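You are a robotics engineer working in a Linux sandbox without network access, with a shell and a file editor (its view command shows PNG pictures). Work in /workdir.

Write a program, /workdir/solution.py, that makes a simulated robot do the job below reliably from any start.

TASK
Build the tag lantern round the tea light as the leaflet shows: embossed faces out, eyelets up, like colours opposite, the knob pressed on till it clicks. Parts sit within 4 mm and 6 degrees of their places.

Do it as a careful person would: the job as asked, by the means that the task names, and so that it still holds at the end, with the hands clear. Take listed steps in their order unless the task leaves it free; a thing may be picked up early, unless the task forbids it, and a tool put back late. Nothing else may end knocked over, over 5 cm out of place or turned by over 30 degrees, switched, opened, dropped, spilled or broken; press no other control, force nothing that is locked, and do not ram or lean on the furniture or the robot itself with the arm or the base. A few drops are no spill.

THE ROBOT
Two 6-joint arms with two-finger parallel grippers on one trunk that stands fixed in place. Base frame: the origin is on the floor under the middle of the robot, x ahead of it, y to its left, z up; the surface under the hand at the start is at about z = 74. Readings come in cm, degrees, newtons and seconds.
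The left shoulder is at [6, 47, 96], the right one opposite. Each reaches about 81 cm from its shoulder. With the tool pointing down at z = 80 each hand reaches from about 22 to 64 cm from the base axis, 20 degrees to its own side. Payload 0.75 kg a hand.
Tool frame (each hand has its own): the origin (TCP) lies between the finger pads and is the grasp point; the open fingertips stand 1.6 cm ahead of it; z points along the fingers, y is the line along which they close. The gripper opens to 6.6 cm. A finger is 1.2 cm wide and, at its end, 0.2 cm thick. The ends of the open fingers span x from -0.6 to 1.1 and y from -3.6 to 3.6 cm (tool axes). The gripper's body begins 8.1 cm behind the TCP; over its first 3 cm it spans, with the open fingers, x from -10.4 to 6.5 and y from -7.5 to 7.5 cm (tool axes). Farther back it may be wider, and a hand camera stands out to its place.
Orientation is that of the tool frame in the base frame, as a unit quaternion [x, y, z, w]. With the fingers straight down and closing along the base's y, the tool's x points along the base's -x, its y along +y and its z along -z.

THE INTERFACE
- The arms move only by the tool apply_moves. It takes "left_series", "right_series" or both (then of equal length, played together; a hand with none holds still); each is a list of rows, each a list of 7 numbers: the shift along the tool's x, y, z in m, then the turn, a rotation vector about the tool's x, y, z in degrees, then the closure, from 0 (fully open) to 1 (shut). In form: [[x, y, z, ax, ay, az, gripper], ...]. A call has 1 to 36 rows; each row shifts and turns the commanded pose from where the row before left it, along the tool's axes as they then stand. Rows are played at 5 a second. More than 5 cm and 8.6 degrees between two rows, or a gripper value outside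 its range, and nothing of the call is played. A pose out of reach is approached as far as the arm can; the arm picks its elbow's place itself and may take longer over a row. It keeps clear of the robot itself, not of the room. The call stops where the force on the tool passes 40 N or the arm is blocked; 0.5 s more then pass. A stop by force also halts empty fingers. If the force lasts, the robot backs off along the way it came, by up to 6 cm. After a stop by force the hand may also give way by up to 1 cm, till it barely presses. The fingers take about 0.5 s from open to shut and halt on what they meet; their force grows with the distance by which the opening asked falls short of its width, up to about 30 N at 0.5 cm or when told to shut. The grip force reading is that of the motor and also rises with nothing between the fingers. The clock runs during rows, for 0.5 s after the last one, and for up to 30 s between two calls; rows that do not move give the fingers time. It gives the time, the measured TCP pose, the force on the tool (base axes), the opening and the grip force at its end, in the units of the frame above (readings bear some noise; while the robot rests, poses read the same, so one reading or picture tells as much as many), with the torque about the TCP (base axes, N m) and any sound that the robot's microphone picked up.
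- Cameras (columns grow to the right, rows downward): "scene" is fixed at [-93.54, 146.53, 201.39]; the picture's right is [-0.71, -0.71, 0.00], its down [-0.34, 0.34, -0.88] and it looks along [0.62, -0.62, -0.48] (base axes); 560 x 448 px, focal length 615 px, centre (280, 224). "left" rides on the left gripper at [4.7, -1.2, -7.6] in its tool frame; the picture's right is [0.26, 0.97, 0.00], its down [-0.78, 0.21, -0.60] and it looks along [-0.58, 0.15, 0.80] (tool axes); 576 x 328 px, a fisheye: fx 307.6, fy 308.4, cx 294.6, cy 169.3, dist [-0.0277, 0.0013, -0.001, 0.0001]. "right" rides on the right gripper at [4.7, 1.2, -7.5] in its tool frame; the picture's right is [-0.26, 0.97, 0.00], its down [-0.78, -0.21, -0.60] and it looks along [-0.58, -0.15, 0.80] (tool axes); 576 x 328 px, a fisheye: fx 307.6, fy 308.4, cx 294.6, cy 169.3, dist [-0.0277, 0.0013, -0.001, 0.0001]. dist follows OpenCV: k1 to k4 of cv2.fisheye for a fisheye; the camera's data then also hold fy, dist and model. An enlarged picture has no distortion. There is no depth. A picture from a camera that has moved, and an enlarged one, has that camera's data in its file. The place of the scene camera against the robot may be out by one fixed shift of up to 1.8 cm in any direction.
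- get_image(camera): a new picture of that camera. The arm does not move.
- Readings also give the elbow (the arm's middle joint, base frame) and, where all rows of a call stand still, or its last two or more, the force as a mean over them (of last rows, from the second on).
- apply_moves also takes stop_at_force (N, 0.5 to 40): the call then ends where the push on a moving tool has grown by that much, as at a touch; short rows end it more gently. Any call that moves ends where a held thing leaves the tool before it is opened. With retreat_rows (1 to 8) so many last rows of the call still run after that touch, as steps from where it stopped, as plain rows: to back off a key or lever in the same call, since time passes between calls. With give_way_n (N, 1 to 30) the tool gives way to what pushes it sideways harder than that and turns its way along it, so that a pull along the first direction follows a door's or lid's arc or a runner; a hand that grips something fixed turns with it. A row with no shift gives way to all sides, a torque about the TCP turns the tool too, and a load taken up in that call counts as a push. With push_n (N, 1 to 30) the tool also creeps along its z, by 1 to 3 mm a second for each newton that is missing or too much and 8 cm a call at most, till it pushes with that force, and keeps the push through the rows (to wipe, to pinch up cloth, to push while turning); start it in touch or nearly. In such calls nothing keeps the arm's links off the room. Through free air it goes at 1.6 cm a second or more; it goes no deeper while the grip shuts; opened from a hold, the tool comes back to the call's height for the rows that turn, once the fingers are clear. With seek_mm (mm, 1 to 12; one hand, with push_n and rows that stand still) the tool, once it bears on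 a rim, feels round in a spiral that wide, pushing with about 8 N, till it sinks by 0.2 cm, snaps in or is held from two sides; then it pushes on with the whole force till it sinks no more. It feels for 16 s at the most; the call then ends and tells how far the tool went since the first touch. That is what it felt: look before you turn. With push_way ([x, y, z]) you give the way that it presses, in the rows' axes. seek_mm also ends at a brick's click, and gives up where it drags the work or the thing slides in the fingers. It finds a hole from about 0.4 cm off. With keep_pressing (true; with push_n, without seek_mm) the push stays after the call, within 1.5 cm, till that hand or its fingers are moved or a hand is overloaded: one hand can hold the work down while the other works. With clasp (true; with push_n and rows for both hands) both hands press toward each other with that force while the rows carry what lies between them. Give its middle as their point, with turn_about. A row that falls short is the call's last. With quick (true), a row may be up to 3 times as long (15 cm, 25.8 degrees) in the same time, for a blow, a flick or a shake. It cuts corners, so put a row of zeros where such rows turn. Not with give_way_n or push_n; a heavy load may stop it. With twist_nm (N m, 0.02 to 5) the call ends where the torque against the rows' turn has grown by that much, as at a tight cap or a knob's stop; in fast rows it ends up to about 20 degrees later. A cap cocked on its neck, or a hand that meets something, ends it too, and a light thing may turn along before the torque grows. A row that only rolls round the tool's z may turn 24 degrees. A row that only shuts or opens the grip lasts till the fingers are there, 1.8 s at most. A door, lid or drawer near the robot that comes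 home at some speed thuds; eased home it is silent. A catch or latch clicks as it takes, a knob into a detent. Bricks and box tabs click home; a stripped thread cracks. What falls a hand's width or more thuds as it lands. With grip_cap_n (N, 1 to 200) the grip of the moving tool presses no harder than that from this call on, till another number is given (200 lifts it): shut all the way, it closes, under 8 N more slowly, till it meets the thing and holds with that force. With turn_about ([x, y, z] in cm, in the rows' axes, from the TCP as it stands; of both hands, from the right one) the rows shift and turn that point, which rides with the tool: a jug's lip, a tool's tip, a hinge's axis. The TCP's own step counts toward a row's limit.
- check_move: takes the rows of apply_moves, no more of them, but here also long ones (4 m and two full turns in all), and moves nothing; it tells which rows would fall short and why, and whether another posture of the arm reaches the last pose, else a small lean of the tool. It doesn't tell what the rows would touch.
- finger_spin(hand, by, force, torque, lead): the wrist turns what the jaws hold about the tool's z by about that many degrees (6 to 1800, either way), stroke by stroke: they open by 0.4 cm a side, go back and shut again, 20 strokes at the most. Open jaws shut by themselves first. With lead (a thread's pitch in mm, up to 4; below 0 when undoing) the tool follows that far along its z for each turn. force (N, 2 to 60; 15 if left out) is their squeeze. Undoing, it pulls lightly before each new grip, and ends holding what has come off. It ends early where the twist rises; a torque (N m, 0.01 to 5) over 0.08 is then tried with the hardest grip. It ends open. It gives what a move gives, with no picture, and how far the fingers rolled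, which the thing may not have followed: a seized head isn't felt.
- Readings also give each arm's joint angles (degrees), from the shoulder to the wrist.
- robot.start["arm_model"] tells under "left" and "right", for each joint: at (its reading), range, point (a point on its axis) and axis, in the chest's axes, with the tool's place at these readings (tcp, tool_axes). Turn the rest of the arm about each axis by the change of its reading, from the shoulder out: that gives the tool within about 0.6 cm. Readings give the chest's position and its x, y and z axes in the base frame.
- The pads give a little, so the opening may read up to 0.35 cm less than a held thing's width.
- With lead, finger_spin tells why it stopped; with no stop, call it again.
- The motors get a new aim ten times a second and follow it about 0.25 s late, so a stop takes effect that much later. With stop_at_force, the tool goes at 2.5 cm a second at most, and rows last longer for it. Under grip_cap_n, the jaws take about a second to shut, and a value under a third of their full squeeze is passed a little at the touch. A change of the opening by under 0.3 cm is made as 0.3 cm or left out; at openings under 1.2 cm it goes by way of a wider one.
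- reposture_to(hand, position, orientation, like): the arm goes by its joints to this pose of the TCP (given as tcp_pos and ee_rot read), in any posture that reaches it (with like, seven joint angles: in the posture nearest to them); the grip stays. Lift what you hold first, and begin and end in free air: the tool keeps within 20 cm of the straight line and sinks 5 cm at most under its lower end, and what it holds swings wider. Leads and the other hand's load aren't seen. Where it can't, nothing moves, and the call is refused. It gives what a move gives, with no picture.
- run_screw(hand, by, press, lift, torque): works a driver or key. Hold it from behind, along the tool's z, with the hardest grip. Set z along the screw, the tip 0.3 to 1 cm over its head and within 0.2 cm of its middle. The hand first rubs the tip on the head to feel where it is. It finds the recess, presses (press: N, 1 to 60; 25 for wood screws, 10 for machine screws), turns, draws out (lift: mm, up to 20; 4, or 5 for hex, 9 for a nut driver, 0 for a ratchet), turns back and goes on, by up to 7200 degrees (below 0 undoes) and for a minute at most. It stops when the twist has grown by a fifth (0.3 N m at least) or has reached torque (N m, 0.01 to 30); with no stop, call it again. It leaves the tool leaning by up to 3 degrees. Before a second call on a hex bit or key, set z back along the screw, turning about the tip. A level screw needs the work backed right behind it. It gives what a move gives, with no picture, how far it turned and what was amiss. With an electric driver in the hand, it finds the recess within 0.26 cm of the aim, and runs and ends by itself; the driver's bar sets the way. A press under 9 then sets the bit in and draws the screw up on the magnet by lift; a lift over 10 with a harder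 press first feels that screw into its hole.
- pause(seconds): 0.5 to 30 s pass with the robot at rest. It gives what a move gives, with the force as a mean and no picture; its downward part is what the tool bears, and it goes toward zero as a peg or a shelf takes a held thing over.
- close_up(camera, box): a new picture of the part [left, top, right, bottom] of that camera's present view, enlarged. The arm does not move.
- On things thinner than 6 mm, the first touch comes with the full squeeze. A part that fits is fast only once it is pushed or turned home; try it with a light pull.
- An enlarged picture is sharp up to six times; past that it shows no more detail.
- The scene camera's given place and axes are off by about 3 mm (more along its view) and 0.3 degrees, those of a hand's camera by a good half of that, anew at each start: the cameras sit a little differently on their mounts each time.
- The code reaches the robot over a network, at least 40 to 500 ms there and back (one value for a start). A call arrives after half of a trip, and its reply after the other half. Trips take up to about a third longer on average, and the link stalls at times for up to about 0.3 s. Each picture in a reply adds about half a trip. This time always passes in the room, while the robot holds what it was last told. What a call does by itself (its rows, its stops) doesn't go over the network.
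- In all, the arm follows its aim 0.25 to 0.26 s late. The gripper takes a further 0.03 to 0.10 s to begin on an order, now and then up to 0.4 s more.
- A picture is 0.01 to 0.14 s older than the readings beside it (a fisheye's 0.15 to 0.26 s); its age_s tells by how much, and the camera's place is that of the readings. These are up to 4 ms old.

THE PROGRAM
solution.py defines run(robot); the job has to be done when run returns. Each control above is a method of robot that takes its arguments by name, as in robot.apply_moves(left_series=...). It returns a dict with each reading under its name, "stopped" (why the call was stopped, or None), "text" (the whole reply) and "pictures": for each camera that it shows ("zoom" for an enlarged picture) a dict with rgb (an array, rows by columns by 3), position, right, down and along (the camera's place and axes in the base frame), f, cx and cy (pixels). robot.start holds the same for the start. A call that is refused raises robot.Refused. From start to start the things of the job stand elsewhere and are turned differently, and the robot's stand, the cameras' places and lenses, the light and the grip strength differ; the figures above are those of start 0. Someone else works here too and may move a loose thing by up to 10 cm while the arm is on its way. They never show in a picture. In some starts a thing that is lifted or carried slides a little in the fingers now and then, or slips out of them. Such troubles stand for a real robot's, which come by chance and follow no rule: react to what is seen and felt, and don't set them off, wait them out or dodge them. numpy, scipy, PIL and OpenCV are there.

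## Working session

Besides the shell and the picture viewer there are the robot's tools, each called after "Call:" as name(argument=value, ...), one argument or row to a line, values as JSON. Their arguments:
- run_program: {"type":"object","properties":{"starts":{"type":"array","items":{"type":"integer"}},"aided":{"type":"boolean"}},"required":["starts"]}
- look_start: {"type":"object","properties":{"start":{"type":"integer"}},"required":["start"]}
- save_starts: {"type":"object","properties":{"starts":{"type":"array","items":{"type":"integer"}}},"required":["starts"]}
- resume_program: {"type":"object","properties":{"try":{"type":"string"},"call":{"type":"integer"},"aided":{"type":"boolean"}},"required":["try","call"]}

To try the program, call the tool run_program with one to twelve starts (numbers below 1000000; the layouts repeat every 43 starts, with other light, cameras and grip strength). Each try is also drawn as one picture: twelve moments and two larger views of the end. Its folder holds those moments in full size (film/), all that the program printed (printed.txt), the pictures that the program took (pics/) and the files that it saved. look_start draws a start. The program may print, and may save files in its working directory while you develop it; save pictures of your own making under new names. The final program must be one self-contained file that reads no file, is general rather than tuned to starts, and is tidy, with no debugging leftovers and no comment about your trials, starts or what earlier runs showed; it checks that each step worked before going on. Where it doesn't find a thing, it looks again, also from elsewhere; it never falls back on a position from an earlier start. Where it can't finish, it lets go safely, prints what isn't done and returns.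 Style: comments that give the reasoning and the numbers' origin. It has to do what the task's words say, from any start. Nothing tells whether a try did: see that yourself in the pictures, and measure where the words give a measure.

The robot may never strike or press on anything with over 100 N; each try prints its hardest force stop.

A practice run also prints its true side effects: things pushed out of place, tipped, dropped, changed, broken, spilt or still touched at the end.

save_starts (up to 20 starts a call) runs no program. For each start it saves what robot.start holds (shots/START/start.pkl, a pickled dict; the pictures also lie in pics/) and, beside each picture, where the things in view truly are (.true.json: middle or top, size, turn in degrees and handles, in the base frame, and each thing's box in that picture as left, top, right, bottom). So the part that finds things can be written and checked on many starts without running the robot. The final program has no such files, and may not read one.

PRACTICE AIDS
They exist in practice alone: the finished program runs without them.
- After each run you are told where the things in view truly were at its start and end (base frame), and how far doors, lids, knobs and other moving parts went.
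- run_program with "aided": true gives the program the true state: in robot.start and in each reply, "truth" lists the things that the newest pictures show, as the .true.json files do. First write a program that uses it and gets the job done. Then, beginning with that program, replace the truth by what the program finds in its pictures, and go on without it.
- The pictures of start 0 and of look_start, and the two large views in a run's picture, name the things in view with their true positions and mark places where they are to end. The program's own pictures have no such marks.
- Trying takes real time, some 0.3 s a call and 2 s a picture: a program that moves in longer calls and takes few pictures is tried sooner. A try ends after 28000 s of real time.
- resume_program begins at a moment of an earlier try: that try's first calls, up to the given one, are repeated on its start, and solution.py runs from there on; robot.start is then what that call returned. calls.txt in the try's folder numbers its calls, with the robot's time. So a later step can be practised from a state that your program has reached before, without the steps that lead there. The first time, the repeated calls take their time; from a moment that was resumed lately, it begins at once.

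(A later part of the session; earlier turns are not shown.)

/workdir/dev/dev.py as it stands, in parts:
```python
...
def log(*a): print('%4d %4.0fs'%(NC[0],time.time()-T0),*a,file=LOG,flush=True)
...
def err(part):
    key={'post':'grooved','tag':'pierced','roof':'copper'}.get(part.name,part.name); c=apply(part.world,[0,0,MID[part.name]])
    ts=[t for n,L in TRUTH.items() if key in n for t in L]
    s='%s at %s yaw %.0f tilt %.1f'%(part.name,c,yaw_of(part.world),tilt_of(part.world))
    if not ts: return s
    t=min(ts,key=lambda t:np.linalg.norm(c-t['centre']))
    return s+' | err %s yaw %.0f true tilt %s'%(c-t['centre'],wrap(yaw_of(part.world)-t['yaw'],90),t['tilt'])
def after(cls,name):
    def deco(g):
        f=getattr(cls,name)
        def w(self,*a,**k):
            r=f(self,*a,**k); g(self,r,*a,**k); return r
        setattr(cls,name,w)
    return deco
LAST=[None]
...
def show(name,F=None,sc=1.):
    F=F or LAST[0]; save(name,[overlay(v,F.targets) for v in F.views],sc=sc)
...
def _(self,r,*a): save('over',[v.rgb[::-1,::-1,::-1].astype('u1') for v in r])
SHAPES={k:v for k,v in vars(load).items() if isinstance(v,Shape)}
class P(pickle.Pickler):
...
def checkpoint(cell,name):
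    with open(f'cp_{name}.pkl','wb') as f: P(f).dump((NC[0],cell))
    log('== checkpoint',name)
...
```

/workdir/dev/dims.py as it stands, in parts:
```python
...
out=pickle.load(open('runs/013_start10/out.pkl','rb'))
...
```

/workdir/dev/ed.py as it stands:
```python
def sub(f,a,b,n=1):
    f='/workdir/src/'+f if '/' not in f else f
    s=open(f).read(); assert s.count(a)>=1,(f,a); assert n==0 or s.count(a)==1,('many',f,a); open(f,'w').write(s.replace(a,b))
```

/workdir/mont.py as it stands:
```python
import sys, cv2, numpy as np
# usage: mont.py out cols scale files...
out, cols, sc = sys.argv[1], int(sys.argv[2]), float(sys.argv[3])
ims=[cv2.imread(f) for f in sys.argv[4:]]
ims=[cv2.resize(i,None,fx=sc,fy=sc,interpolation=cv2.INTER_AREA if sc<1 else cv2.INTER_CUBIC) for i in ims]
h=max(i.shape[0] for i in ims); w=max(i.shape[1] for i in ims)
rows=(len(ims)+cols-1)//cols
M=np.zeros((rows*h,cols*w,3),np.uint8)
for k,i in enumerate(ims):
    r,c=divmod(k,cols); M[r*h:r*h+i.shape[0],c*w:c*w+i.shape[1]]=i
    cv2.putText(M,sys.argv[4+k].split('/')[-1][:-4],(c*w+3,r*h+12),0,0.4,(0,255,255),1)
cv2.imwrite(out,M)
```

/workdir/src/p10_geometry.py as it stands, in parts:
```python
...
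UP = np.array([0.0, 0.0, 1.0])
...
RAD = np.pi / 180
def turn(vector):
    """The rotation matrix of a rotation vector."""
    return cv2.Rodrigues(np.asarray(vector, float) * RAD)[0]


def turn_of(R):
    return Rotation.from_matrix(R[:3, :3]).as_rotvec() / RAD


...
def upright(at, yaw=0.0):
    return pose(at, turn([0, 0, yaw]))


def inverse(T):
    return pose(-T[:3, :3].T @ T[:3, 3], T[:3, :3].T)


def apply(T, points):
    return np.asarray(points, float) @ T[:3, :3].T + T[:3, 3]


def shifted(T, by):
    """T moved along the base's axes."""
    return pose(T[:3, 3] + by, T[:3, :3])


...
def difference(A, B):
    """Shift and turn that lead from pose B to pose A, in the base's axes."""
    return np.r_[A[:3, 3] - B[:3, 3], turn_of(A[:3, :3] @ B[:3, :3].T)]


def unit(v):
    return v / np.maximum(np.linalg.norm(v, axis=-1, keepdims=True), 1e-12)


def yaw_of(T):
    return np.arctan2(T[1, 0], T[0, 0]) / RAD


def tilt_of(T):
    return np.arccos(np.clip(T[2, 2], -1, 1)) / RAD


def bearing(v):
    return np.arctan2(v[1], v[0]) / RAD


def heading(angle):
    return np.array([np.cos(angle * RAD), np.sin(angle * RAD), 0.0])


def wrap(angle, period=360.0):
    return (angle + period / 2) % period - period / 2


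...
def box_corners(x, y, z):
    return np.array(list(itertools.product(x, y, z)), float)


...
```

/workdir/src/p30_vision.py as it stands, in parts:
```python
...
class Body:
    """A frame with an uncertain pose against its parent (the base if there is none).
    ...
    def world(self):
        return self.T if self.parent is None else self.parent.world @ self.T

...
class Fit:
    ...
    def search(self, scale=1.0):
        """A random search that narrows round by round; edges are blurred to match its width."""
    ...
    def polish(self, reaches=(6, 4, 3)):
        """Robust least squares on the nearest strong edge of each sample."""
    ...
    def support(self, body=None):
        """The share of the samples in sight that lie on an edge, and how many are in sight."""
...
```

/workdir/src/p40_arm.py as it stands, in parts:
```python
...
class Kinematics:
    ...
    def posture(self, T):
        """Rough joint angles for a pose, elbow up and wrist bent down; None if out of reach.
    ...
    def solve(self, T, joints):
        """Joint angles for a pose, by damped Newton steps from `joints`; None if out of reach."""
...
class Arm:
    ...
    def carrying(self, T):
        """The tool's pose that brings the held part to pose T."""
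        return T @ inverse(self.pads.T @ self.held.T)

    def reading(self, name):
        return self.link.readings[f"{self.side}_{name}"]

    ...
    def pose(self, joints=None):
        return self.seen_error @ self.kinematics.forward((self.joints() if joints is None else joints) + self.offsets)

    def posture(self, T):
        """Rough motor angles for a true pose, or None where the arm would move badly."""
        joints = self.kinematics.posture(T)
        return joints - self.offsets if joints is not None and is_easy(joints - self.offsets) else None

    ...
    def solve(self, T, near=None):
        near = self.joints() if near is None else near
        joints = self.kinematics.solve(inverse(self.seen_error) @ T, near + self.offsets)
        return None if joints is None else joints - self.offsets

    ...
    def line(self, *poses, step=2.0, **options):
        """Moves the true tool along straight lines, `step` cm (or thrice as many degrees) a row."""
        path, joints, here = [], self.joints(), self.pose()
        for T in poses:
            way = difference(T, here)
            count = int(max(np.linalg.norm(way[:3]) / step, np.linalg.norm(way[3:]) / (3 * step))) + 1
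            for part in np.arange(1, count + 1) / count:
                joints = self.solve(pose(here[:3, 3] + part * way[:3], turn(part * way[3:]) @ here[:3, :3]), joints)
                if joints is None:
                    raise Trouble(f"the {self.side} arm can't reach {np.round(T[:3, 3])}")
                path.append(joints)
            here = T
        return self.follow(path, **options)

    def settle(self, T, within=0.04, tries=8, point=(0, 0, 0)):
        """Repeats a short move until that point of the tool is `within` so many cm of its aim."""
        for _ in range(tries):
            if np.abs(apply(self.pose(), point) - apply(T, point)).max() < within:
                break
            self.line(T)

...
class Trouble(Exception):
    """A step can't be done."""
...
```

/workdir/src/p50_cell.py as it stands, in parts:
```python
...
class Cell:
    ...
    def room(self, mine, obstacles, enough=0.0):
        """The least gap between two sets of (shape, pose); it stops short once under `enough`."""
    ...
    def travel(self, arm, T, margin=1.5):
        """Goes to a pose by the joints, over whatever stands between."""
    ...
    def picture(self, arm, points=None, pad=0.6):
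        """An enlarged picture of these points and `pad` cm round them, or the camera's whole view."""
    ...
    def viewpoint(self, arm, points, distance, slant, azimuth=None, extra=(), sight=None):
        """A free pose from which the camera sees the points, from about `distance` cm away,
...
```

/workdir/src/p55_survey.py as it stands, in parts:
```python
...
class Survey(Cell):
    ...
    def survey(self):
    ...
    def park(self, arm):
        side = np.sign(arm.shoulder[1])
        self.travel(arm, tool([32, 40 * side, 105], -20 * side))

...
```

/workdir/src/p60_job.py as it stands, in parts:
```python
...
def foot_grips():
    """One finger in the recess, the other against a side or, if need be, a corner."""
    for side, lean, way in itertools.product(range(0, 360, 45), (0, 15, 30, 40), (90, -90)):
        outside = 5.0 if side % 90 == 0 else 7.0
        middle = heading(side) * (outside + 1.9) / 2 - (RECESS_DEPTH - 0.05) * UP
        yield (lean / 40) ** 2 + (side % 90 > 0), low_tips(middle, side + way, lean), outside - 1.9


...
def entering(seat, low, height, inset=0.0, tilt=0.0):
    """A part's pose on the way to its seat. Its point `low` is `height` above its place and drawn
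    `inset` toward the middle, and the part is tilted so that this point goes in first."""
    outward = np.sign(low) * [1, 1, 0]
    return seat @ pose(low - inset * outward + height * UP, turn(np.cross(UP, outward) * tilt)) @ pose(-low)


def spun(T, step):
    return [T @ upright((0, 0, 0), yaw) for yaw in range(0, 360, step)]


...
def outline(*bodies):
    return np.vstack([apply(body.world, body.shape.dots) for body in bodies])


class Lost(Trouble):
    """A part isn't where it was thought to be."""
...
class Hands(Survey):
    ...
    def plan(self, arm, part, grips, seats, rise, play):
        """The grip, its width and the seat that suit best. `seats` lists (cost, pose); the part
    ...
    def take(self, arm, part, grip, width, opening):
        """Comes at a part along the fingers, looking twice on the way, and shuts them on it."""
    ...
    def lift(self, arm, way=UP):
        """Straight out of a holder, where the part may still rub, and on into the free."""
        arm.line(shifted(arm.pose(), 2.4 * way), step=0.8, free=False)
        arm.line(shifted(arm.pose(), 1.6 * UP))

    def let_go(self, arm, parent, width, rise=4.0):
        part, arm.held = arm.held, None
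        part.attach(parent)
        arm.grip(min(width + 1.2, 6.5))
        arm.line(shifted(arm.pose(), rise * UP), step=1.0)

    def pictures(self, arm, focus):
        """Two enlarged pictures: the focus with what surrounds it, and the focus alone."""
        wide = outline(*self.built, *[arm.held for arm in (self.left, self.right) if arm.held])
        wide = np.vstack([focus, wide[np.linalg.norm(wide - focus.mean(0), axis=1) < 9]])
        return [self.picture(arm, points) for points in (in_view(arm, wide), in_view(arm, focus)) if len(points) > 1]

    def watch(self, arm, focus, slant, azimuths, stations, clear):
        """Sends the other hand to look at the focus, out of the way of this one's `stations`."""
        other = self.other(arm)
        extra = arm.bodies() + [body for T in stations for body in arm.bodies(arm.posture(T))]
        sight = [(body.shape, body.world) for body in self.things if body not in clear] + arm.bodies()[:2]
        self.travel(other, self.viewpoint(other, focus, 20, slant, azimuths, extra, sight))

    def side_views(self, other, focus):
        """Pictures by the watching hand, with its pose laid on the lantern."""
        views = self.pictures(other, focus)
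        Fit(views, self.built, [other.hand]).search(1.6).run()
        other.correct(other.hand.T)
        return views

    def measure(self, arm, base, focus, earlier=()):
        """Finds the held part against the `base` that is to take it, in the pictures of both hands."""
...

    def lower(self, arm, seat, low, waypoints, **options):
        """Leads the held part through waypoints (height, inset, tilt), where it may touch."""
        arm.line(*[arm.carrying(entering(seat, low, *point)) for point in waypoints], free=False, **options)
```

```bash
cd /workdir && cat > src/p70_build.py <<'E'


# ======================================================================================
# Building the lantern.
# ======================================================================================

# How a part goes in. `low` is its point that enters first and `depth` how far that goes below the rim;
# `funnel` lists waypoints (height of `low` over the rim, inset, tilt), of which the first is
# where it is measured last. The other hand watches at `slant` from the vertical. Afterwards the
# part has `play` (cm and degrees, as a body's doubt) in its seat.
Joint = collections.namedtuple("Joint", "grips low depth funnel slant play")

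# A corner that is drawn in finds the hole even when 2 mm off; pushed to the wall, it guides the rest.
JOINTS = {
    TEA_LIGHT: Joint(tea_light_grips, (1.9, 0, 0), RECESS_DEPTH,
                     [(0.3, 0.15, 10), (-0.18, 0.15, 10), (-0.2, -0.1, 10), (-0.45, -0.1, 2), (-0.7, 0, 0)],
                     60, (0.05, 0.05, 0.02, 0.3, 0.3, 0)),
    POST: Joint(post_grips, (0.8, 0.8, 0), SOCKET_DEPTH,
                [(0.3, 0.25, 8), (-0.25, 0.25, 8), (-0.3, -0.1, 8), (-0.6, -0.12, 5), (-1.1, -0.12, 1), (-1.9, -0.1, 0)],
                58, (0.02, 0.02, 0.02, 0.5, 0.5, 0.7)),
    PINK_TAG: Joint(tag_grips, (0, 0, 0), POST_LENGTH - SOCKET_DEPTH, [(0.25, 0, 0), (-0.9, 0, 0)],
                    55, (0.04, 0.06, 0.02, 0.4, 0.3, 0.5)),
    FRAME: Joint(frame_grips, (0, 0, 0), PIN_LENGTH, [(0.25, 0, 0), (-1.05, 0, 0)],
                 70, (0.15, 0.15, 0.03, 0.3, 0.3, 1.0)),
    ROOF: Joint(roof_grips, (2.1, 2.1, -SPIGOT_DEPTH), SPIGOT_DEPTH,
                [(0.3, 0.25, 4), (-0.2, 0.25, 4), (-0.25, -0.1, 4), (-0.6, -0.1, 1), (-1.25, 0, 0)],
                70, (0.15, 0.15, 0.03, 0.3, 0.3, 1.5)),
    KNOB: Joint(knob_grips, (0, 0, -1.1), 0.55, [(0.25, 0, 0), (-0.5, 0, 0)], 75, (0.03, 0.03, 0.03, 0.5, 0.5, 0)),
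}
JOINTS[TEAL_TAG] = JOINTS[PINK_TAG]


class Builder(Hands):
    def build(self):
        self.survey()
        self.bring_foot_near()
        self.set_tea_light()
        self.set_posts()
        self.set_tags()

    def building_place(self):
        """Where both arms reach every side of the lantern: near the table's front, a little to the
        right, since the right arm must stand upright over the tags. The way there must be free."""
        foot = self.foot
        others = [(body.shape, body.world) for body in self.things if body is not foot]
        need = min(1.0, self.room([(FOOT, foot.T)], others, -9) - 0.1)
        front = max(35.0, self.table_front + 6)
        places = [foot.T] + [upright((front + dx, y, foot.at[2]), yaw_of(foot.T) + wrap(yaw - yaw_of(foot.T), 90))
                             for dx, y, yaw in itertools.product((0, 2, 4, 7, 10), range(-7, 5), (-5, 10, 25))]

        def cost(T):
            return (((max(T[0, 3], front) - front) / 2.5) ** 2 + ((T[1, 3] + 6) / 3) ** 2
                    + (wrap(yaw_of(T) - 10, 90) / 15) ** 2 - 0.7 * (T is foot.T))

        for T in sorted(places, key=cost):
            if all(self.room([(FOOT, between(foot.T, T, part))], others, need) >= need for part in np.linspace(1, 0.1, 10)):
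                return T
        return foot.T

    def bring_foot_near(self):
        foot = self.foot
        for _ in range(5):
            goal = self.building_place()
            if goal is foot.T:
                return
            seats = [(4 * (1 - part), between(foot.T, goal, part)) for part in (1, 0.5)]
            try:
                arm = self.right
                grip, width, opening, seat = self.plan(arm, foot, foot_grips(), seats, 4, 1.5)
            except Trouble:
                arm = self.left
                grip, width, opening, seat = self.plan(arm, foot, foot_grips(), seats, 4, 1.5)
            self.park(self.other(arm))
            self.take(arm, foot, grip, width, opening)
            arm.line(seat @ grip, step=1.0, free=False)
            self.let_go(arm, None, width)
            self.check_foot(arm)

    def check_foot(self, arm):
        """Looks where the foot now stands; it always lies flat on the table."""
        foot = self.foot
        foot.T = upright([*foot.at[:2], TABLE_Z + FOOT_HEIGHT], yaw_of(foot.T))
        foot.doubt = np.array([0.8, 0.8, 0, 0, 0, 4])
        self.travel(arm, self.viewpoint(arm, outline(foot), 26, 40, sight=[]))
        fit = Fit([self.picture(arm, outline(foot), 2.5)], [foot], [foot, arm.hand]).search().run()
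        if fit.support()[0] < ENOUGH_SUPPORT:
            raise Lost("the foot isn't where it was")

    def set_tea_light(self):
        self.fit(self.left, self.tea_light, self.foot, spun(pose(-RECESS_DEPTH * UP), 20), [self.foot])

    def set_posts(self):
        """The far sockets come first, so that no post stands in the hand's way."""
        shoulder = self.left.shoulder
        sockets = sorted(CORNERS, key=lambda corner: -np.linalg.norm(apply(self.foot.T, corner) - shoulder))
        for post, corner in zip(sorted(self.posts, key=lambda post: post.at[1]), sockets):
            if post not in self.built:
                self.fit(self.left, post, self.foot, spun(pose(corner - SOCKET_DEPTH * UP), 90), [self.foot])

    def set_tags(self):
        """Pink first, as in the leaflet. The second of a colour goes opposite the first."""
        sides = [0, 90, 180, 270]
        for kind in (PINK_TAG, TEAL_TAG):
            allowed = sides
            pair = [tag for tag in self.tags if tag.shape is kind]
            for tag in sorted(pair, key=lambda tag: -np.linalg.norm(tag.at - self.right.shoulder)):
                if tag not in self.built:
                    self.fit(self.right, tag, self.foot, [upright(PITCH * heading(side), side) for side in allowed], self.posts)
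                side = round(yaw_of(tag.T) / 90) % 4 * 90
                sides, allowed = [other for other in sides if other != side], [(side + 180) % 360]

    def fit(self, arm, part, parent, seats, base):
        """Brings a part to one of its `seats`, which are given in the frame of the `parent`."""
        joint = JOINTS[part.shape]
        for _ in range(3):
            self.park(self.other(arm))
            offers = [(0, parent.world @ seat) for seat in seats]
            grip, width, opening, chosen = self.plan(arm, part, joint.grips(), offers, joint.depth + 2, 1.8)
            seat = Body(inverse(parent.world) @ chosen, parent=parent)
            self.take(arm, part, grip, width, opening)
            self.lift(arm)
            near = [body for body in base if np.linalg.norm((body.at - seat.at)[:2]) < 5]
            self.insert(arm, joint, seat, near)
            self.let_go(arm, parent, width)
            if self.confirm(arm, part, seat):
                part.T, part.doubt = seat.T, np.array(joint.play, float)
                self.built.append(part)
                return
        raise Trouble(f"the {part.name} won't stay in its place")

    def aim(self, seat, base):
        """The seat's pose; posts lean a little in their sockets, and what goes on them must follow their tops."""
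        posts = [post for post in base if post.shape is POST]
        if not posts:
            return seat.world
        tops = np.array([apply(post.T, POST_LENGTH * UP)[:2] for post in posts]) @ [1, 1j]
        sockets = np.array([PITCH * np.sign(post.T[:2, 3]) for post in posts]) @ [1, 1j]
        shift, yaw = tops.mean() - sockets.mean(), np.angle(np.vdot(sockets - sockets.mean(), tops - tops.mean()))
        return self.foot.world @ pose(seat.T[:3, 3] + [shift.real, shift.imag, 0], turn([0, 0, yaw / RAD]) @ seat.T[:3, :3])

    def insert(self, arm, joint, seat, base):
        part = arm.held
        # The corner toward the shoulder goes in first: that tilt brings the wrist nearer.
        low = min((turn([0, 0, yaw]) @ joint.low for yaw in range(0, 360, 90)),
                  key=lambda point: np.linalg.norm(apply(seat.world, point) - arm.shoulder))
        low[np.abs(low) < 1e-6] = 0
        (height, inset, tilt), *funnel = [(joint.depth + over, *rest) for over, *rest in joint.funnel]
        pins = PIN_LENGTH * (part.name == "tag")

        def station(*point):
            return arm.carrying(entering(self.aim(seat, base), low, *point))

        self.travel(arm, station(height + pins + 2.2))
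        arm.line(station(height + pins + 0.9, inset, tilt))
        focus = self.focus(part, seat, joint)
        stations = [station(height, inset, tilt), station(0), station(height + 4)]
        self.watch(arm, focus, joint.slant, None, stations, [self.foot])
        for _ in range(5):
            self.measure(arm, base, focus)
            arm.line(station(height, inset, tilt))
            arm.settle(station(height, inset, tilt), 0.06, point=apply(arm.pads.T @ part.T, low))
            self.measure(arm, base, focus)
            arm.settle(station(height, inset, tilt), 0.05, point=apply(arm.pads.T @ part.T, low))
            arm.line(*[station(*point) for point in funnel], step=0.25, free=False)
            reached = apply(inverse(seat.world) @ part.world, low)[2] - low[2]
            if reached < (joint.depth + max(funnel[-1][0], 0)) / 2 - 0.05:
                if funnel[-1][0] > 0:
                    arm.line(station(0.2), step=0.6, free=False)
                return
            arm.line(shifted(arm.pose(), (height + 0.3 - reached) * UP), step=0.5, free=False)
        raise Trouble(f"the {part.name} won't go in")

    def focus(self, part, seat, joint):
        """Points round the rim that the part must pass."""
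        rim = joint.low[2] + joint.depth
        wide = {"tag": (0.8, 3.9), "frame": (3.9, 3.9), "roof": (4.0, 4.0), "tea light": (2.2, 2.2)}.get(part.name, (1.4, 1.4))
        return apply(seat.world, box_corners((-wide[0], wide[0]), (-wide[1], wide[1]), (rim + 0.05, rim + 2.2)))

    def confirm(self, arm, part, seat):
        """Whether the part, let go, sits within 3 mm and 4 degrees of its seat."""
        other, points = self.other(arm), outline(part)
        views = self.side_views(other, points) + self.pictures(arm, points)
        part.doubt = np.array([0.25, 0.25, 0.25, 2.5, 2.5, 2.5])
        Fit(views, [part], [part]).run()
        fit = Fit(views, self.built + [part], [part, arm.hand, other.hand]).polish()
        miss = inverse(seat.world) @ part.world
        yaw = 0 if part.shape in (TEA_LIGHT, KNOB) else yaw_of(miss)
        return fit.support(part)[0] > 0.35 and np.linalg.norm(miss[:3, 3]) < 0.3 and max(tilt_of(miss), abs(yaw)) < 4
E
cd dev && python - <<'E'
from ed import sub
sub('p10_geometry.py','def unit(v):','''def between(A, B, part):
    """The pose that lies that part of the way from A to B."""
    way = part * difference(B, A)
    return pose(A[:3, 3] + way[:3], turn(way[3:]) @ A[:3, :3])


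def unit(v):''')
sub('p40_arm.py','self.solve(pose(here[:3, 3] + part * way[:3], turn(part * way[3:]) @ here[:3, :3]), joints)','self.solve(between(here, T, part), joints)')
s=open('/workdir/src/p60_job.py').read(); s=s[:s.index('\n    def lower(')]; open('/workdir/src/p60_job.py','w').write(s)
s=open('dev.py').read()
s=s.replace("SHAPES={k","""SEAT=[None]
def before(cls,name):
    def deco(g):
        f=getattr(cls,name)
        def w(self,*a,**k):
            g(self,*a,**k); return f(self,*a,**k)
        setattr(cls,name,w)
    return deco
def grip_text(G):
    z=G[:3,2]; return 'lean %.0f toward %.0f x %s'%(np.arccos(-z[2])/RAD,bearing(z),G[:3,0])
@after(Hands,'plan')
def _(self,r,arm,part,*a): log('plan',arm.side,part.name,'pick',grip_text(part.world@r[0]),'seat',grip_text(r[3]@r[0]),r[3][:3,3],'q',arm.posture(part.world@r[0]).round(),arm.posture(r[3]@r[0]).round())
@after(Hands,'take')
def _(self,r,arm,part,*a): log('took',np.array(LAST[0].support()),'open',arm.reading('opening'),'F',arm.reading('contact_force'),err(part))
@before(Arm,'settle')
def _(self,T,within=0,*a,**k):
    if within==.1: show('take'); log('  at grip',np.array(LAST[0].support()),err(LAST[0].targets[0]))
@after(Arm,'settle')
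def _(self,r,T,within=0,tries=0,point=(0,0,0)): log('  settled',(apply(self.pose(),point)-apply(T,point))*10,'mm')
@before(Builder,'insert')
def _(self,arm,joint,seat,base): SEAT[0]=(seat,base,joint,arm.held)
def rel(self):
    seat,base,joint,part=SEAT[0]; e=inverse(self.aim(seat,base))@part.world
    return 'rel %s %s'%(e[:3,3]-[0,0,joint.depth],turn_of(e).round(1))
@after(Hands,'measure')
def _(self,F,arm,base,*a):
    log('  measure',rel(self),'sup',[round(F.support(b)[0],2) for b in F.targets],'pads',arm.pads.T[:3,3],turn_of(arm.pads.T).round(1),'tops',[(apply(b.T,POST_LENGTH*UP)[:2]-PITCH*np.sign(b.T[:2,3])).round(2).tolist() for b in base if b.shape is POST]); show('m_'+arm.held.name,F)
@after(Arm,'line')
def _(self,r,*poses,**k):
    if k.get('free',True)==False: log('  touchy line miss',difference(self.pose(),poses[-1]),'F',self.reading('contact_force'),r['stopped'] or '')
@after(Builder,'confirm')
def _(self,r,arm,part,seat):
    e=inverse(seat.world)@part.world; log('confirm',r,e[:3,3],turn_of(e).round(1),np.array(LAST[0].support(part)),err(part)); show('c_'+part.name)
@after(Builder,'check_foot')
def _(self,r,arm): log('foot',np.array(LAST[0].support()),err(self.foot))
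@after(Builder,'building_place')
def _(self,r): log('place',r[:2,3],round(yaw_of(r)),r is self.foot.T)
@after(Builder,'fit')
def _(self,r,arm,part,*a): checkpoint(self,'%02d'%len(self.built))
SHAPES={k""")
open('dev.py','w').write(s)
E
cd .. && cat > solution.py <<'E'
import sys; sys.path.insert(0,'/workdir/dev')
from dev import *
def run(robot):
    try:
        c=Builder(robot); c.build()
    except Exception: log(traceback.format_exc())
E
cd dev && python -c "import dev" && rm -f log.txt moves.txt
```

```text
(no output)
```

Call:
run_program(
  starts=[1,7,10],
  aided=true,
)

```text
start 1: the program ran to its end; ended at 446 s after 196 calls; force stops 0; side effects: none; picture: runs/022_start1/film.png
truly, at the start (base frame, cm): lantern foot middle [50.5, 1.0, 75.1], turned -37.0 degrees; battery tea light middle [51.9, 12.1, 76.3], turned 124.0 degrees; grooved post middle [63.2, 34.3, 81.5], turned -96.0 degrees; grooved post middle [62.6, 28.4, 81.5], turned -96.0 degrees; grooved post middle [62.0, 22.4, 81.5], turned -96.0 degrees; grooved post middle [61.5, 16.4, 81.5], turned -96.0 degrees; pink pierced tag middle [54.0, -23.0, 80.2], turned -90.0 degrees; teal pierced tag middle [54.0, -34.0, 80.2], turned -90.0 degrees; pink pierced tag middle [60.0, -34.0, 80.2], turned -90.0 degrees; teal pierced tag middle [60.0, -23.0, 80.2], turned -90.0 degrees; lantern top frame middle [48.7, 34.2, 76.1], turned 45.0 degrees; copper roof middle [47.6, -16.9, 77.5], turned -84.0 degrees; roof knob middle [47.5, -43.1, 75.1], turned 136.0 degrees; lantern tag board middle [50.0, -28.5, 75.5], turned -90.0 degrees
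truly, at the end (base frame, cm): lantern foot middle [37.4, -5.9, 75.1], turned -81.0 degrees; battery tea light middle [37.5, -6.0, 77.5], turned 135.0 degrees; grooved post middle [63.2, 34.3, 81.5], turned -96.0 degrees; grooved post middle [62.6, 28.4, 81.5], turned -96.0 degrees; grooved post middle [62.0, 22.4, 81.5], turned -96.0 degrees; grooved post middle [41.1, -8.5, 81.3], turned -171.0 degrees; pink pierced tag middle [54.0, -23.0, 80.2], turned -90.0 degrees; teal pierced tag middle [54.0, -34.0, 80.2], turned -90.0 degrees; pink pierced tag middle [60.0, -34.0, 80.2], turned -90.0 degrees; teal pierced tag middle [60.0, -23.0, 80.2], turned -90.0 degrees; lantern top frame middle [48.7, 34.3, 76.1], turned 45.0 degrees; copper roof middle [47.6, -16.9, 77.5], turned -84.0 degrees; roof knob middle [47.5, -43.1, 75.1], turned 136.0 degrees; lantern tag board middle [50.0, -28.5, 75.5], turned -90.0 degrees; lantern post board middle [53.8, 26.2, 75.1], turned -96.0 degrees; lantern leaflet middle [82.7, -2.0, 87.3], turned -93.0 degrees

start 7: the program ran to its end; ended at 152 s after 57 calls; force stops 0; side effects: none; picture: runs/022_start7/film.png
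truly, at the start (base frame, cm): lantern foot middle [34.9, -2.2, 75.1], turned 35.0 degrees; battery tea light middle [47.2, 12.3, 76.3], turned -179.0 degrees; grooved post middle [48.5, 35.5, 81.5], turned -90.0 degrees; grooved post middle [48.5, 29.5, 81.5], turned -90.0 degrees; grooved post middle [48.5, 23.5, 81.5], turned -90.0 degrees; grooved post middle [48.5, 17.5, 81.5], turned -90.0 degrees; pink pierced tag middle [42.7, -21.2, 80.2], turned -86.0 degrees; teal pierced tag middle [43.4, -32.2, 80.2], turned -86.0 degrees; pink pierced tag middle [49.4, -31.8, 80.2], turned -86.0 degrees; teal pierced tag middle [48.7, -20.8, 80.2], turned -86.0 degrees; lantern top frame middle [41.2, 39.7, 75.5], turned 94.0 degrees; copper roof middle [33.6, -16.3, 77.5], turned 112.0 degrees; roof knob middle [35.1, -29.3, 75.9], turned 141.0 degrees; lantern tag board middle [39.1, -27.0, 75.5], turned -86.0 degrees; lantern post board middle [40.0, 26.5, 75.1], turned -90.0 degrees; lantern leaflet middle [71.4, -2.6, 87.3], turned -76.0 degrees
truly, at the end (base frame, cm): lantern foot middle [34.9, -2.2, 75.1], turned 35.0 degrees; battery tea light middle [47.2, 12.3, 76.3], turned -179.0 degrees; grooved post middle [48.5, 35.5, 81.5], turned -90.0 degrees; grooved post middle [48.5, 29.5, 81.5], turned -90.0 degrees; grooved post middle [48.5, 23.5, 81.5], turned -90.0 degrees; grooved post middle [48.5, 17.5, 81.5], turned -90.0 degrees; pink pierced tag middle [42.7, -21.2, 80.2], turned -86.0 degrees; teal pierced tag middle [43.4, -32.2, 80.2], turned -86.0 degrees; pink pierced tag middle [49.4, -31.8, 80.2], turned -86.0 degrees; teal pierced tag middle [48.7, -20.8, 80.2], turned -86.0 degrees; lantern top frame middle [41.2, 39.7, 75.5], turned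 94.0 degrees; copper roof middle [33.6, -16.3, 77.5], turned 112.0 degrees; roof knob middle [35.1, -29.3, 75.9], turned 141.0 degrees; lantern tag board middle [39.1, -27.0, 75.5], turned -86.0 degrees; lantern post board middle [40.0, 26.5, 75.1], turned -90.0 degrees

start 10: the program ran to its end; ended at 180 s after 74 calls; force stops 0; side effects: none; picture: runs/022_start10/film.png
truly, at the start (base frame, cm): lantern foot middle [38.7, -4.3, 75.1], turned 88.0 degrees; battery tea light middle [45.5, 23.1, 76.6], turned 59.0 degrees; grooved post middle [56.0, 34.8, 81.5], turned -86.0 degrees; grooved post middle [56.4, 28.8, 81.5], turned -86.0 degrees; grooved post middle [56.8, 22.8, 81.5], turned -86.0 degrees; grooved post middle [57.2, 16.9, 81.5], turned -86.0 degrees; pink pierced tag middle [49.0, -23.0, 80.2], turned -90.0 degrees; teal pierced tag middle [49.0, -34.0, 80.2], turned -90.0 degrees; pink pierced tag middle [55.0, -34.0, 80.2], turned -90.0 degrees; teal pierced tag middle [55.0, -23.0, 80.2], turned -90.0 degrees; lantern top frame middle [42.4, 37.7, 75.6], turned -155.0 degrees; copper roof middle [33.8, -32.2, 77.5], turned -159.0 degrees; roof knob middle [42.0, -48.1, 75.0], turned -8.0 degrees; lantern tag board middle [45.0, -28.5, 75.5], turned -90.0 degrees; lantern post board middle [48.1, 25.3, 75.1], turned -86.0 degrees; lantern leaflet middle [76.7, -5.0, 87.3], turned -92.0 degrees
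truly, at the end (base frame, cm): lantern foot middle [45.0, -6.6, 75.1], turned 91.0 degrees; battery tea light middle [45.5, 23.1, 76.6], turned 59.0 degrees; grooved post middle [56.0, 34.8, 81.5], turned -86.0 degrees; grooved post middle [56.4, 28.8, 81.5], turned -86.0 degrees; grooved post middle [56.8, 22.8, 81.5], turned -86.0 degrees; grooved post middle [57.2, 16.9, 81.5], turned -86.0 degrees; pink pierced tag middle [49.0, -23.0, 80.2], turned -90.0 degrees; teal pierced tag middle [49.0, -34.0, 80.2], turned -90.0 degrees; pink pierced tag middle [55.0, -34.0, 80.2], turned -90.0 degrees; teal pierced tag middle [55.0, -23.0, 80.2], turned -90.0 degrees; lantern top frame middle [42.4, 37.7, 75.6], turned -155.0 degrees; copper roof middle [33.8, -32.2, 77.5], turned -159.0 degrees; roof knob middle [42.0, -48.1, 75.0], turned -8.0 degrees; lantern tag board middle [45.0, -28.5, 75.5], turned -90.0 degrees; lantern post board middle [48.1, 25.3, 75.1], turned -86.0 degrees; lantern leaflet middle [76.7, -5.0, 87.3], turned -92.0 degrees
```

```bash
cd /workdir; tail -n 12 runs/022_start{7,10}/log.txt | cut -c1-220; tail -n +17 runs/022_start1/log.txt | cut -c1-230
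```

```text
==> runs/022_start7/log.txt <==
  File "/workdir/src/p55_survey.py", line 211, in find
    if self.inspect(arm, part, place):
       ~~~~~~~~~~~~^^^^^^^^^^^^^^^^^^
  File "/workdir/dev/dev.py", line 31, in w
    r=f(self,*a,**k); g(self,r,*a,**k); return r
  File "/workdir/src/p55_survey.py", line 225, in inspect
    self.travel(arm, self.viewpoint(arm, points, 24, 45, [radial - 30], sight=sight), 3)
    ~~~~~~~~~~~^^^^^^^^^^^^^^^^^^^^^^^^^^^^^^^^^^^^^^^^^^^^^^^^^^^^^^^^^^^^^^^^^^^^^^^^^
  File "/workdir/src/p50_cell.py", line 108, in travel
    raise Trouble(f"the {arm.side} arm has no free way to {np.round(T[:3, 3])}")
load.Trouble: the right arm has no free way to [ 20. -19.  90.]


==> runs/022_start10/log.txt <==
  File "/workdir/src/p70_build.py", line 36, in build
    self.bring_foot_near()
    ~~~~~~~~~~~~~~~~~~~~^^
  File "/workdir/src/p70_build.py", line 74, in bring_foot_near
    self.take(arm, foot, grip, width, opening)
    ~~~~~~~~~^^^^^^^^^^^^^^^^^^^^^^^^^^^^^^^^^
  File "/workdir/dev/dev.py", line 31, in w
    r=f(self,*a,**k); g(self,r,*a,**k); return r
  File "/workdir/src/p60_job.py", line 127, in take
    raise Lost(f"the {part.name} isn't where it was")
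load.Lost: the foot isn't where it was

  63   61s   examine knob [ 52.5 -24.5] share 0.35
  63   61s inspect False [ 0.35 79.  ] knob at [ 52.01 -24.16  75.63] yaw 118 tilt 104.4 | err [ 4.51 18.94  0.53] yaw -18 true tilt 0
  66   64s   examine knob [ 47.5 -43. ] share 0.67
  68   66s inspect False [ 0.49 93.  ] knob at [ 47.85 -42.79  75.74] yaw -6 tilt 38.1 | err [0.35 0.31 0.64] yaw 38 true tilt 0
  71   70s   examine knob [ 52.5 -36. ] share 0.22
  71   70s inspect False [ 0.22 46.  ] knob at [ 53.94 -35.57  76.45] yaw 116 tilt 148.3 | err [6.44 7.53 1.35] yaw -20 true tilt 0
  81   78s   examine knob [ 48. -43.] share 0.64
  83   80s inspect False [ 0.44 90.  ] knob at [ 47.95 -42.73  75.47] yaw -5 tilt 37.1 | err [0.45 0.37 0.37] yaw 39 true tilt 0
  86   83s   examine knob [ 52.5 -35.5] share 0.31
  86   83s inspect False [ 0.31 74.  ] knob at [ 52.04 -35.02  75.72] yaw 123 tilt 108.2 | err [4.54 8.08 0.62] yaw -13 true tilt 0
  89   86s   examine knob [ 58.5 -35.5] share 0.30
  89   86s inspect False [ 0.3 76. ] knob at [ 58.1  -35.76  75.54] yaw 123 tilt 108.3 | err [10.6   7.34  0.44] yaw -13 true tilt 0
  99   93s   examine knob [ 48. -43.] share 0.63
 101   95s inspect True [ 0.55 71.  ] knob at [ 48.02 -42.78  75.31] yaw -7 tilt 32.1 | err [0.52 0.32 0.21] yaw 37 true tilt 0
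 102   96s place [37.27 -6.  ] 10 False
 102   96s plan right foot pick lean 30 toward 53 x [-0.52 -0.69 -0.5 ] seat lean 30 toward 10 x [-0.85 -0.15 -0.5 ] [37.27 -6.   76.2 ] q [48. 54. 63.  6. 34. -7.] [ 64.  41.  89. -38.  39.  84.]
 109  101s   at grip [  0.96 487.  ] foot at [50.83  0.89 75.09] yaw 53 tilt 0.2 | err [ 0.33 -0.11 -0.01] yaw -0 true tilt 0
 111  101s   settled [ 0.89 -0.78 -0.55] mm
 112  102s took [  0.24 488.  ] open 2.92 F [0.4, 0.6, 1.6] foot at [50.88  0.78 75.08] yaw 53 tilt 0.3 | err [ 0.18  0.08 -0.02] yaw 1 true tilt 0
 113  104s   touchy line miss [ 0.61 -0.17 -0.05 -0.32 -0.3   0.09] F [4.7, 5.7, 0.4] 
 117  107s foot [  0.95 260.  ] foot at [37.81 -6.11 75.1 ] yaw 9 tilt 0.0 | err [ 0.41 -0.21 -0.  ] yaw -1 true tilt 0
 117  107s place [37.81 -6.11] 9 True
 118  108s plan left tea light pick lean 10 toward 31 x [-0.43  0.9   0.02] seat lean 15 toward -51 x [-0.61  0.75 -0.26] [37.81 -6.11 75.7 ] q [ 40.  58.  52. -10.  69. -20.] [60. 56. 54. -3. 57. 11.]
 124  113s   at grip [  0.87 135.  ] tea light at [52.34 12.01 76.09] yaw -3 tilt 18.8 | err [ 0.44 -0.09 -0.21] yaw -37 true tilt 19
 132  115s   settled [ 0.02  0.43 -1.91] mm
 133  116s took [  0.08 126.  ] open 3.66 F [-0.5, -0.1, -0.4] tea light at [52.31 12.06 75.93] yaw -4 tilt 19.0 | err [ 0.51 -0.04 -0.37] yaw -38 true tilt 18
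 134  116s   touchy line miss [-0.19  0.22 -0.7   0.78  0.75 -0.14] F [1.1, -1.4, -3.7] 
 142  128s   measure rel [0.17 0.01 1.3 ] [-9.5  0.4  0.1] sup [0.98, 0.71] pads [-0.   -0.14 -0.31] [ 0.3  0.3 -0. ] tops []
 145  131s   settled [-0.52  0.4   0.39] mm
 149  135s   measure rel [-0.02 -0.1   0.66] [-9.8 -0.  -0. ] sup [0.98, 0.71] pads [-0.   -0.15 -0.32] [0.2 0.2 0. ] tops []
 149  135s   settled [-0.21  0.21  0.37] mm
 150  138s   touchy line miss [ 0.03  0.06  0.34 -0.16 -0.17  0.04] F [-6.4, 11.5, 3.3] 
 156  143s confirm True [ 0.03 -0.07  0.08] [0.5 0.6 0.2] [  0.83 194.  ] tea light at [37.87 -6.19 77.58] yaw 10 tilt 0.8 | err [ 0.47 -0.29  0.08] yaw -36 true tilt 0
 156  143s == checkpoint 02
 157  146s plan left post pick lean 30 toward -5 x [-0.86  0.08 -0.5 ] seat lean 30 toward -81 x [-0.14  0.85 -0.5 ] [41.43 -8.71 74.6 ] q [ 33.  52.  62. -20.  42.  41.] [ 53.  58.  51.  19.  46. -37.]
 163  151s   at grip [  0.9 411. ] post at [62.08 16.31 81.5 ] yaw 178 tilt 0.2 | err [ 0.58 -0.09 -0.  ] yaw 4 true tilt 0
 165  152s   settled [-0.43  0.83 -0.31] mm
 166  153s took [  0.38 411.  ] open 1.51 F [-1.9, 1.1, 1.3] post at [62.07 16.35 81.46] yaw 178 tilt 0.3 | err [ 0.57 -0.05 -0.04] yaw 2 true tilt 0
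 167  154s   touchy line miss [-0.1   0.05 -0.41  0.22  0.54 -0.15] F [-1.8, 0.0, -4.2] 
 175  167s   measure rel [-0.37 -0.2   1.11] [-8.3  8.3 -0.7] sup [0.95, 0.73] pads [ 0.15 -0.16 -0.08] [ 0.  -0.4  0.5] tops []
 176  168s   settled [-0.19  0.23 -0.51] mm
 180  172s   measure rel [-0.13 -0.23  0.4 ] [-8.   7.2  0.2] sup [0.94, 0.77] pads [ 0.13 -0.16 -0.09] [ 0.  -0.1  0.4] tops []
 187  178s   settled [-0.15 -0.16 -0.15] mm
 188  181s   touchy line miss [ 0.16 -0.09  0.26 -0.2  -0.06 -0.18] F [-7.8, 10.2, 5.0] 
 194  186s confirm True [-0.05 -0.03 -0.1 ] [ 0.   0.1 -0.2] [  0.88 662.  ] post at [41.47 -8.74 81.2 ] yaw 99 tilt 0.1 | err [ 0.37 -0.24 -0.1 ] yaw 0 true tilt 0
 194  186s == checkpoint 03
 195  189s plan left post pick lean 30 toward -3 x [-0.86  0.05 -0.5 ] seat lean 30 toward -81 x [-0.14  0.85 -0.5 ] [35.22 -9.73 74.6 ] q [ 27.  47.  72. -21.  36.  39.] [ 59.  52.  64.  18.  39. -32.]
 196  190s Traceback (most recent call last):
  File "solution.py", line 5, in run
    c=Builder(robot); c.build()
                      ~~~~~~~^^
  File "/workdir/src/p70_build.py", line 38, in build
    self.set_posts()
    ~~~~~~~~~~~~~~^^
  File "/workdir/src/p70_build.py", line 98, in set_posts
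    self.fit(self.left, post, self.foot, spun(pose(corner - SOCKET_DEPTH * UP), 90), [self.foot])
    ~~~~~~~~^^^^^^^^^^^^^^^^^^^^^^^^^^^^^^^^^^^^^^^^^^^^^^^^^^^^^^^^^^^^^^^^^^^^^^^^^^^^^^^^^^^^^
  File "/workdir/dev/dev.py", line 31, in w
    r=f(self,*a,**k); g(self,r,*a,**k); return r
  File "/workdir/src/p70_build.py", line 120, in fit
    self.take(arm, part, grip, width, opening)
    ~~~~~~~~~^^^^^^^^^^^^^^^^^^^^^^^^^^^^^^^^^
  File "/workdir/dev/dev.py", line 31, in w
    r=f(self,*a,**k); g(self,r,*a,**k); return r
  File "/workdir/src/p60_job.py", line 116, in take
    self.travel(arm, part.world @ grip @ pose([0, 0, -6]))
    ~~~~~~~~~~~^^^^^^^^^^^^^^^^^^^^^^^^^^^^^^^^^^^^^^^^^^^
  File "/workdir/src/p50_cell.py", line 108, in travel
    raise Trouble(f"the {arm.side} arm has no free way to {np.round(T[:3, 3])}")
load.Trouble: the left arm has no free way to [59. 22. 85.]
```

```bash
cd /workdir; ls runs/022_start1/*knob* runs/021_start1/*knob* runs/022_start10/*knob*; python mont.py /tmp/a.png 2 .75 runs/021_start1/*in_knob* runs/022_start1/v0068*in_knob* runs/022_start1/v0101*in_knob* runs/022_start10/*in_knob*; grep knob runs/022_start10/log.txt
```

```text
runs/021_start1/v0062_017_ex_knob.jpg
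runs/021_start1/v0064_018_in_knob.jpg
runs/022_start1/v0063_018_ex_knob.jpg
runs/022_start1/v0063_019_in_knob.jpg
runs/022_start1/v0066_020_ex_knob.jpg
runs/022_start1/v0068_021_in_knob.jpg
runs/022_start1/v0071_022_ex_knob.jpg
runs/022_start1/v0071_023_in_knob.jpg
runs/022_start1/v0081_025_ex_knob.jpg
runs/022_start1/v0083_026_in_knob.jpg
runs/022_start1/v0086_027_ex_knob.jpg
runs/022_start1/v0086_028_in_knob.jpg
runs/022_start1/v0089_029_ex_knob.jpg
runs/022_start1/v0089_030_in_knob.jpg
runs/022_start1/v0099_032_ex_knob.jpg
runs/022_start1/v0101_033_in_knob.jpg
runs/022_start10/v0067_020_ex_knob.jpg
runs/022_start10/v0069_021_in_knob.jpg
  67   60s   examine knob [ 40.5 -48. ] share 0.76
  69   62s inspect True [  0.68 146.  ] knob at [ 40.46 -47.91  76.28] yaw -8 tilt 89.8 | err [-1.54  0.19  1.28] yaw -0 true tilt 90
```

View /tmp/a.png

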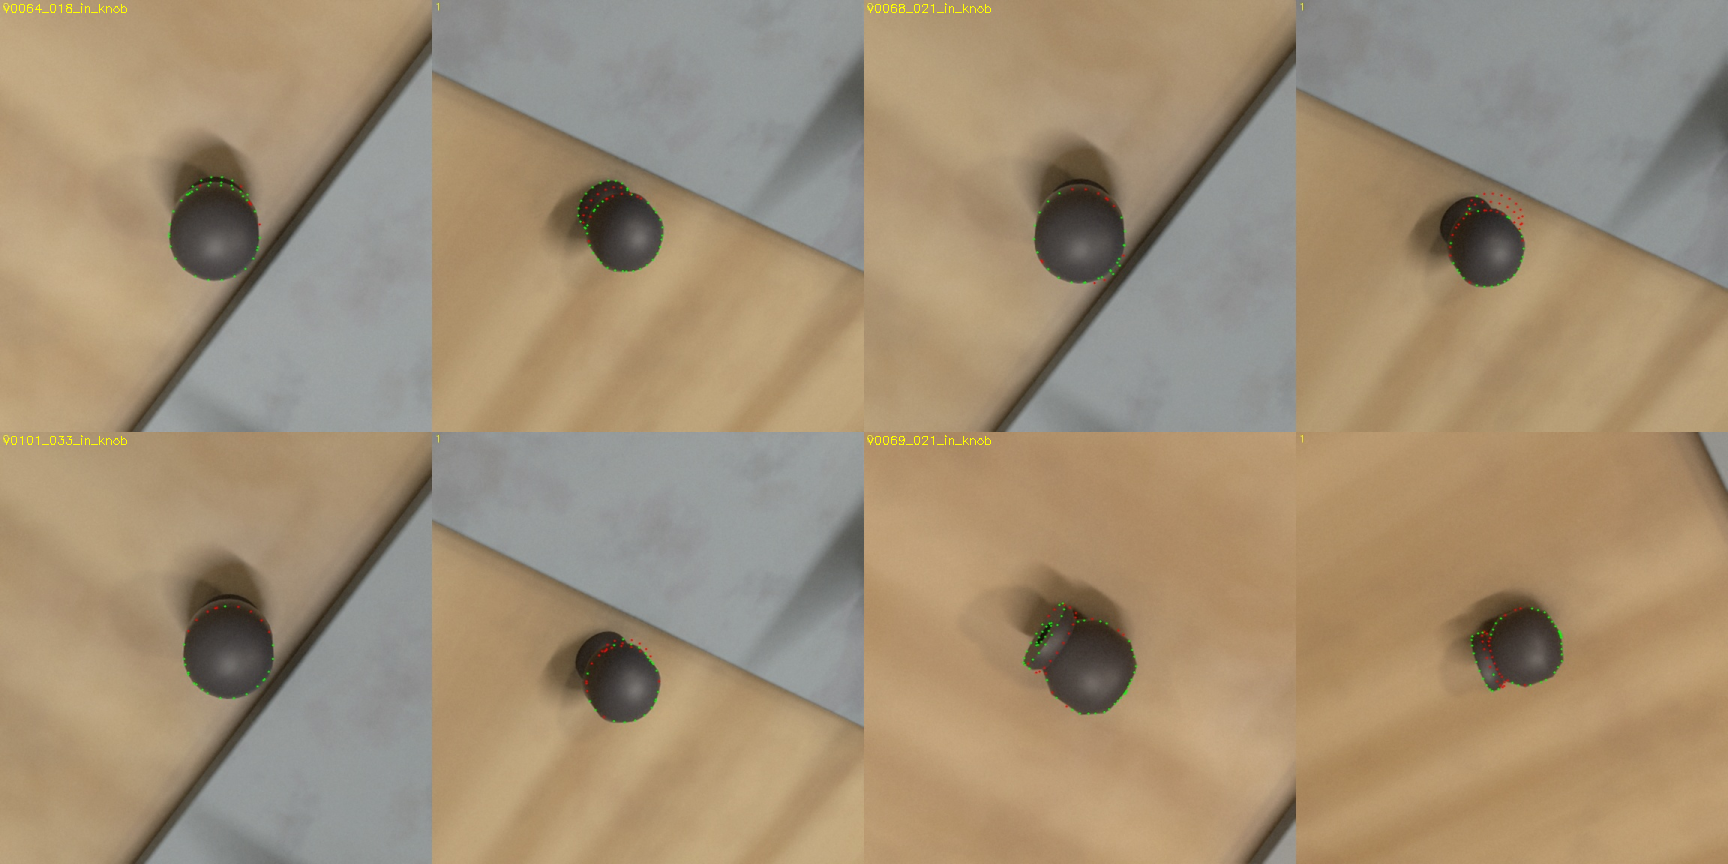

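```bash
cd /workdir; sed -n 1,30p dev/dims.py; ls runs/022_start10/pics | tail -12; cat > dev/b6.py <<'E'
from load import *
o=pickle.load(open('/workdir/runs/013_start10/out.pkl','rb'))
print(type(o),len(o)); x=o[0] if isinstance(o,tuple) else o
print([type(y) for y in x[4]])
E
cd dev; python b6.py
```

```text
from load import *
out=pickle.load(open('runs/013_start10/out.pkl','rb'))
def roof(e=.2,h1=2.1,w1=1.45,w2=1.3,h2=3.6,pr=.28,ph=4.4):
    s=Shape(is_copper); s.solid(square_stack((4.3,0),(4.3,e),(w1,h1)),step=.3); s.solid(square_stack((w1,h1-.01),(w2,h2)),inner=True)
    s.solid(round_stack((pr,h2),(pr,ph),sides=16),inner=True); return s
def knob(r0=.78,z0=.3,r1=.6,z1=.45,r2=.92,z2=.8,r3=1.,z3=1.3,r4=.85,z4=1.8,r5=.45,z5=2.1):
    s=Shape(is_black); s.solid(round_stack((r0,0),(r0,z0),sides=24)); s.solid(round_stack((r1,z1),(r2,z2),(r3,z3),(r4,z4),(r5,z5),(.02,2.2),sides=24)); return s
def tag(c=.65,d=.65,t=.1):
    s=Shape(lambda c:np.maximum(is_pink(c),is_teal(c))*.6+.4); s.solid(np.vstack([box_corners((-t,t),(-2.7,2.7),(0,10.8-d)),box_corners((-t,t),(c-2.7,2.7-c),(10.8,))])); return s
def tag(c=.7,d=.7,t=.1):
    s=Shape(lambda c:np.maximum(is_pink(c),is_teal(c))); s.solid(np.vstack([box_corners((-t,t),(-2.7,2.7),(0,10.8-d)),box_corners((-t,t),(c-2.7,2.7-c),(10.8,))]),edges=False)
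    P=np.array([[t,2.7,2.3],[t,2.7,10.8-d],[t,2.7-c,10.8],[t,c-2.7,10.8],[t,-2.7,10.8-d],[t,-2.7,2.3]])
    for a,b in zip(P,P[1:]): s.edge(a,b,[1,0,0],np.cross(b-a,[1,0,0])*.05+[-1,0,0])
    return s
def post(top=12.6,g=.16,g2=.23,pr=.3,p1=.45,pr2=.12,gd=.44):
    shape = Shape(is_black)
    shape.solid(square_stack((0.8, 0), (0.8, top)), edges=False)
    shape.solid(round_stack((pr, top), (pr, top + p1), (pr2, 13.4), sides=16), inner=True)
    for k in range(4):
        R = turn([0, 0, 90 * k]); x, y = R[:, 0], R[:, 1]
        shape.edge(0.8 * (x + y)+1.5*UP, 0.8 * (x + y) + (top - 0.15) * UP, x, y, step=0.6)
        for side in (y, -y):
            lip = 0.8 * x + g * side
            shape.edge(lip+1.5*UP, lip + (top - 0.3) * UP, x, -side, inner=True, step=0.6)
            shape.edge(0.8 * x + g2 * side + top * UP, 0.8 * (x + side) + top * UP, x, UP, step=0.06,margin=.03)
            shape.edge(0.8 * x + g2 * side + top * UP, .45*x + g2*side + top * UP, -side, UP, step=0.06,margin=.03,inner=True)
    return shape
def tea(h=1.7):
    s=Shape(is_white); s.solid(round_stack((1.9,0),(1.9,h),sides=40)); return s
def frame(o=2.,r=.37,p=3.15,t=1.):
073_zoom.json
073_zoom.png
078_zoom.json
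078_zoom.png
082_zoom.json
082_zoom.png
087_zoom.json
087_zoom.png
090_zoom.json
090_zoom.png
096_zoom.json
096_zoom.png
<class 'list'> 32
[<class 'str'>, <class 'numpy.ndarray'>, <class 'dict'>, <class 'numpy.ndarray'>, <class 'numpy.ndarray'>, <class 'str'>]
```

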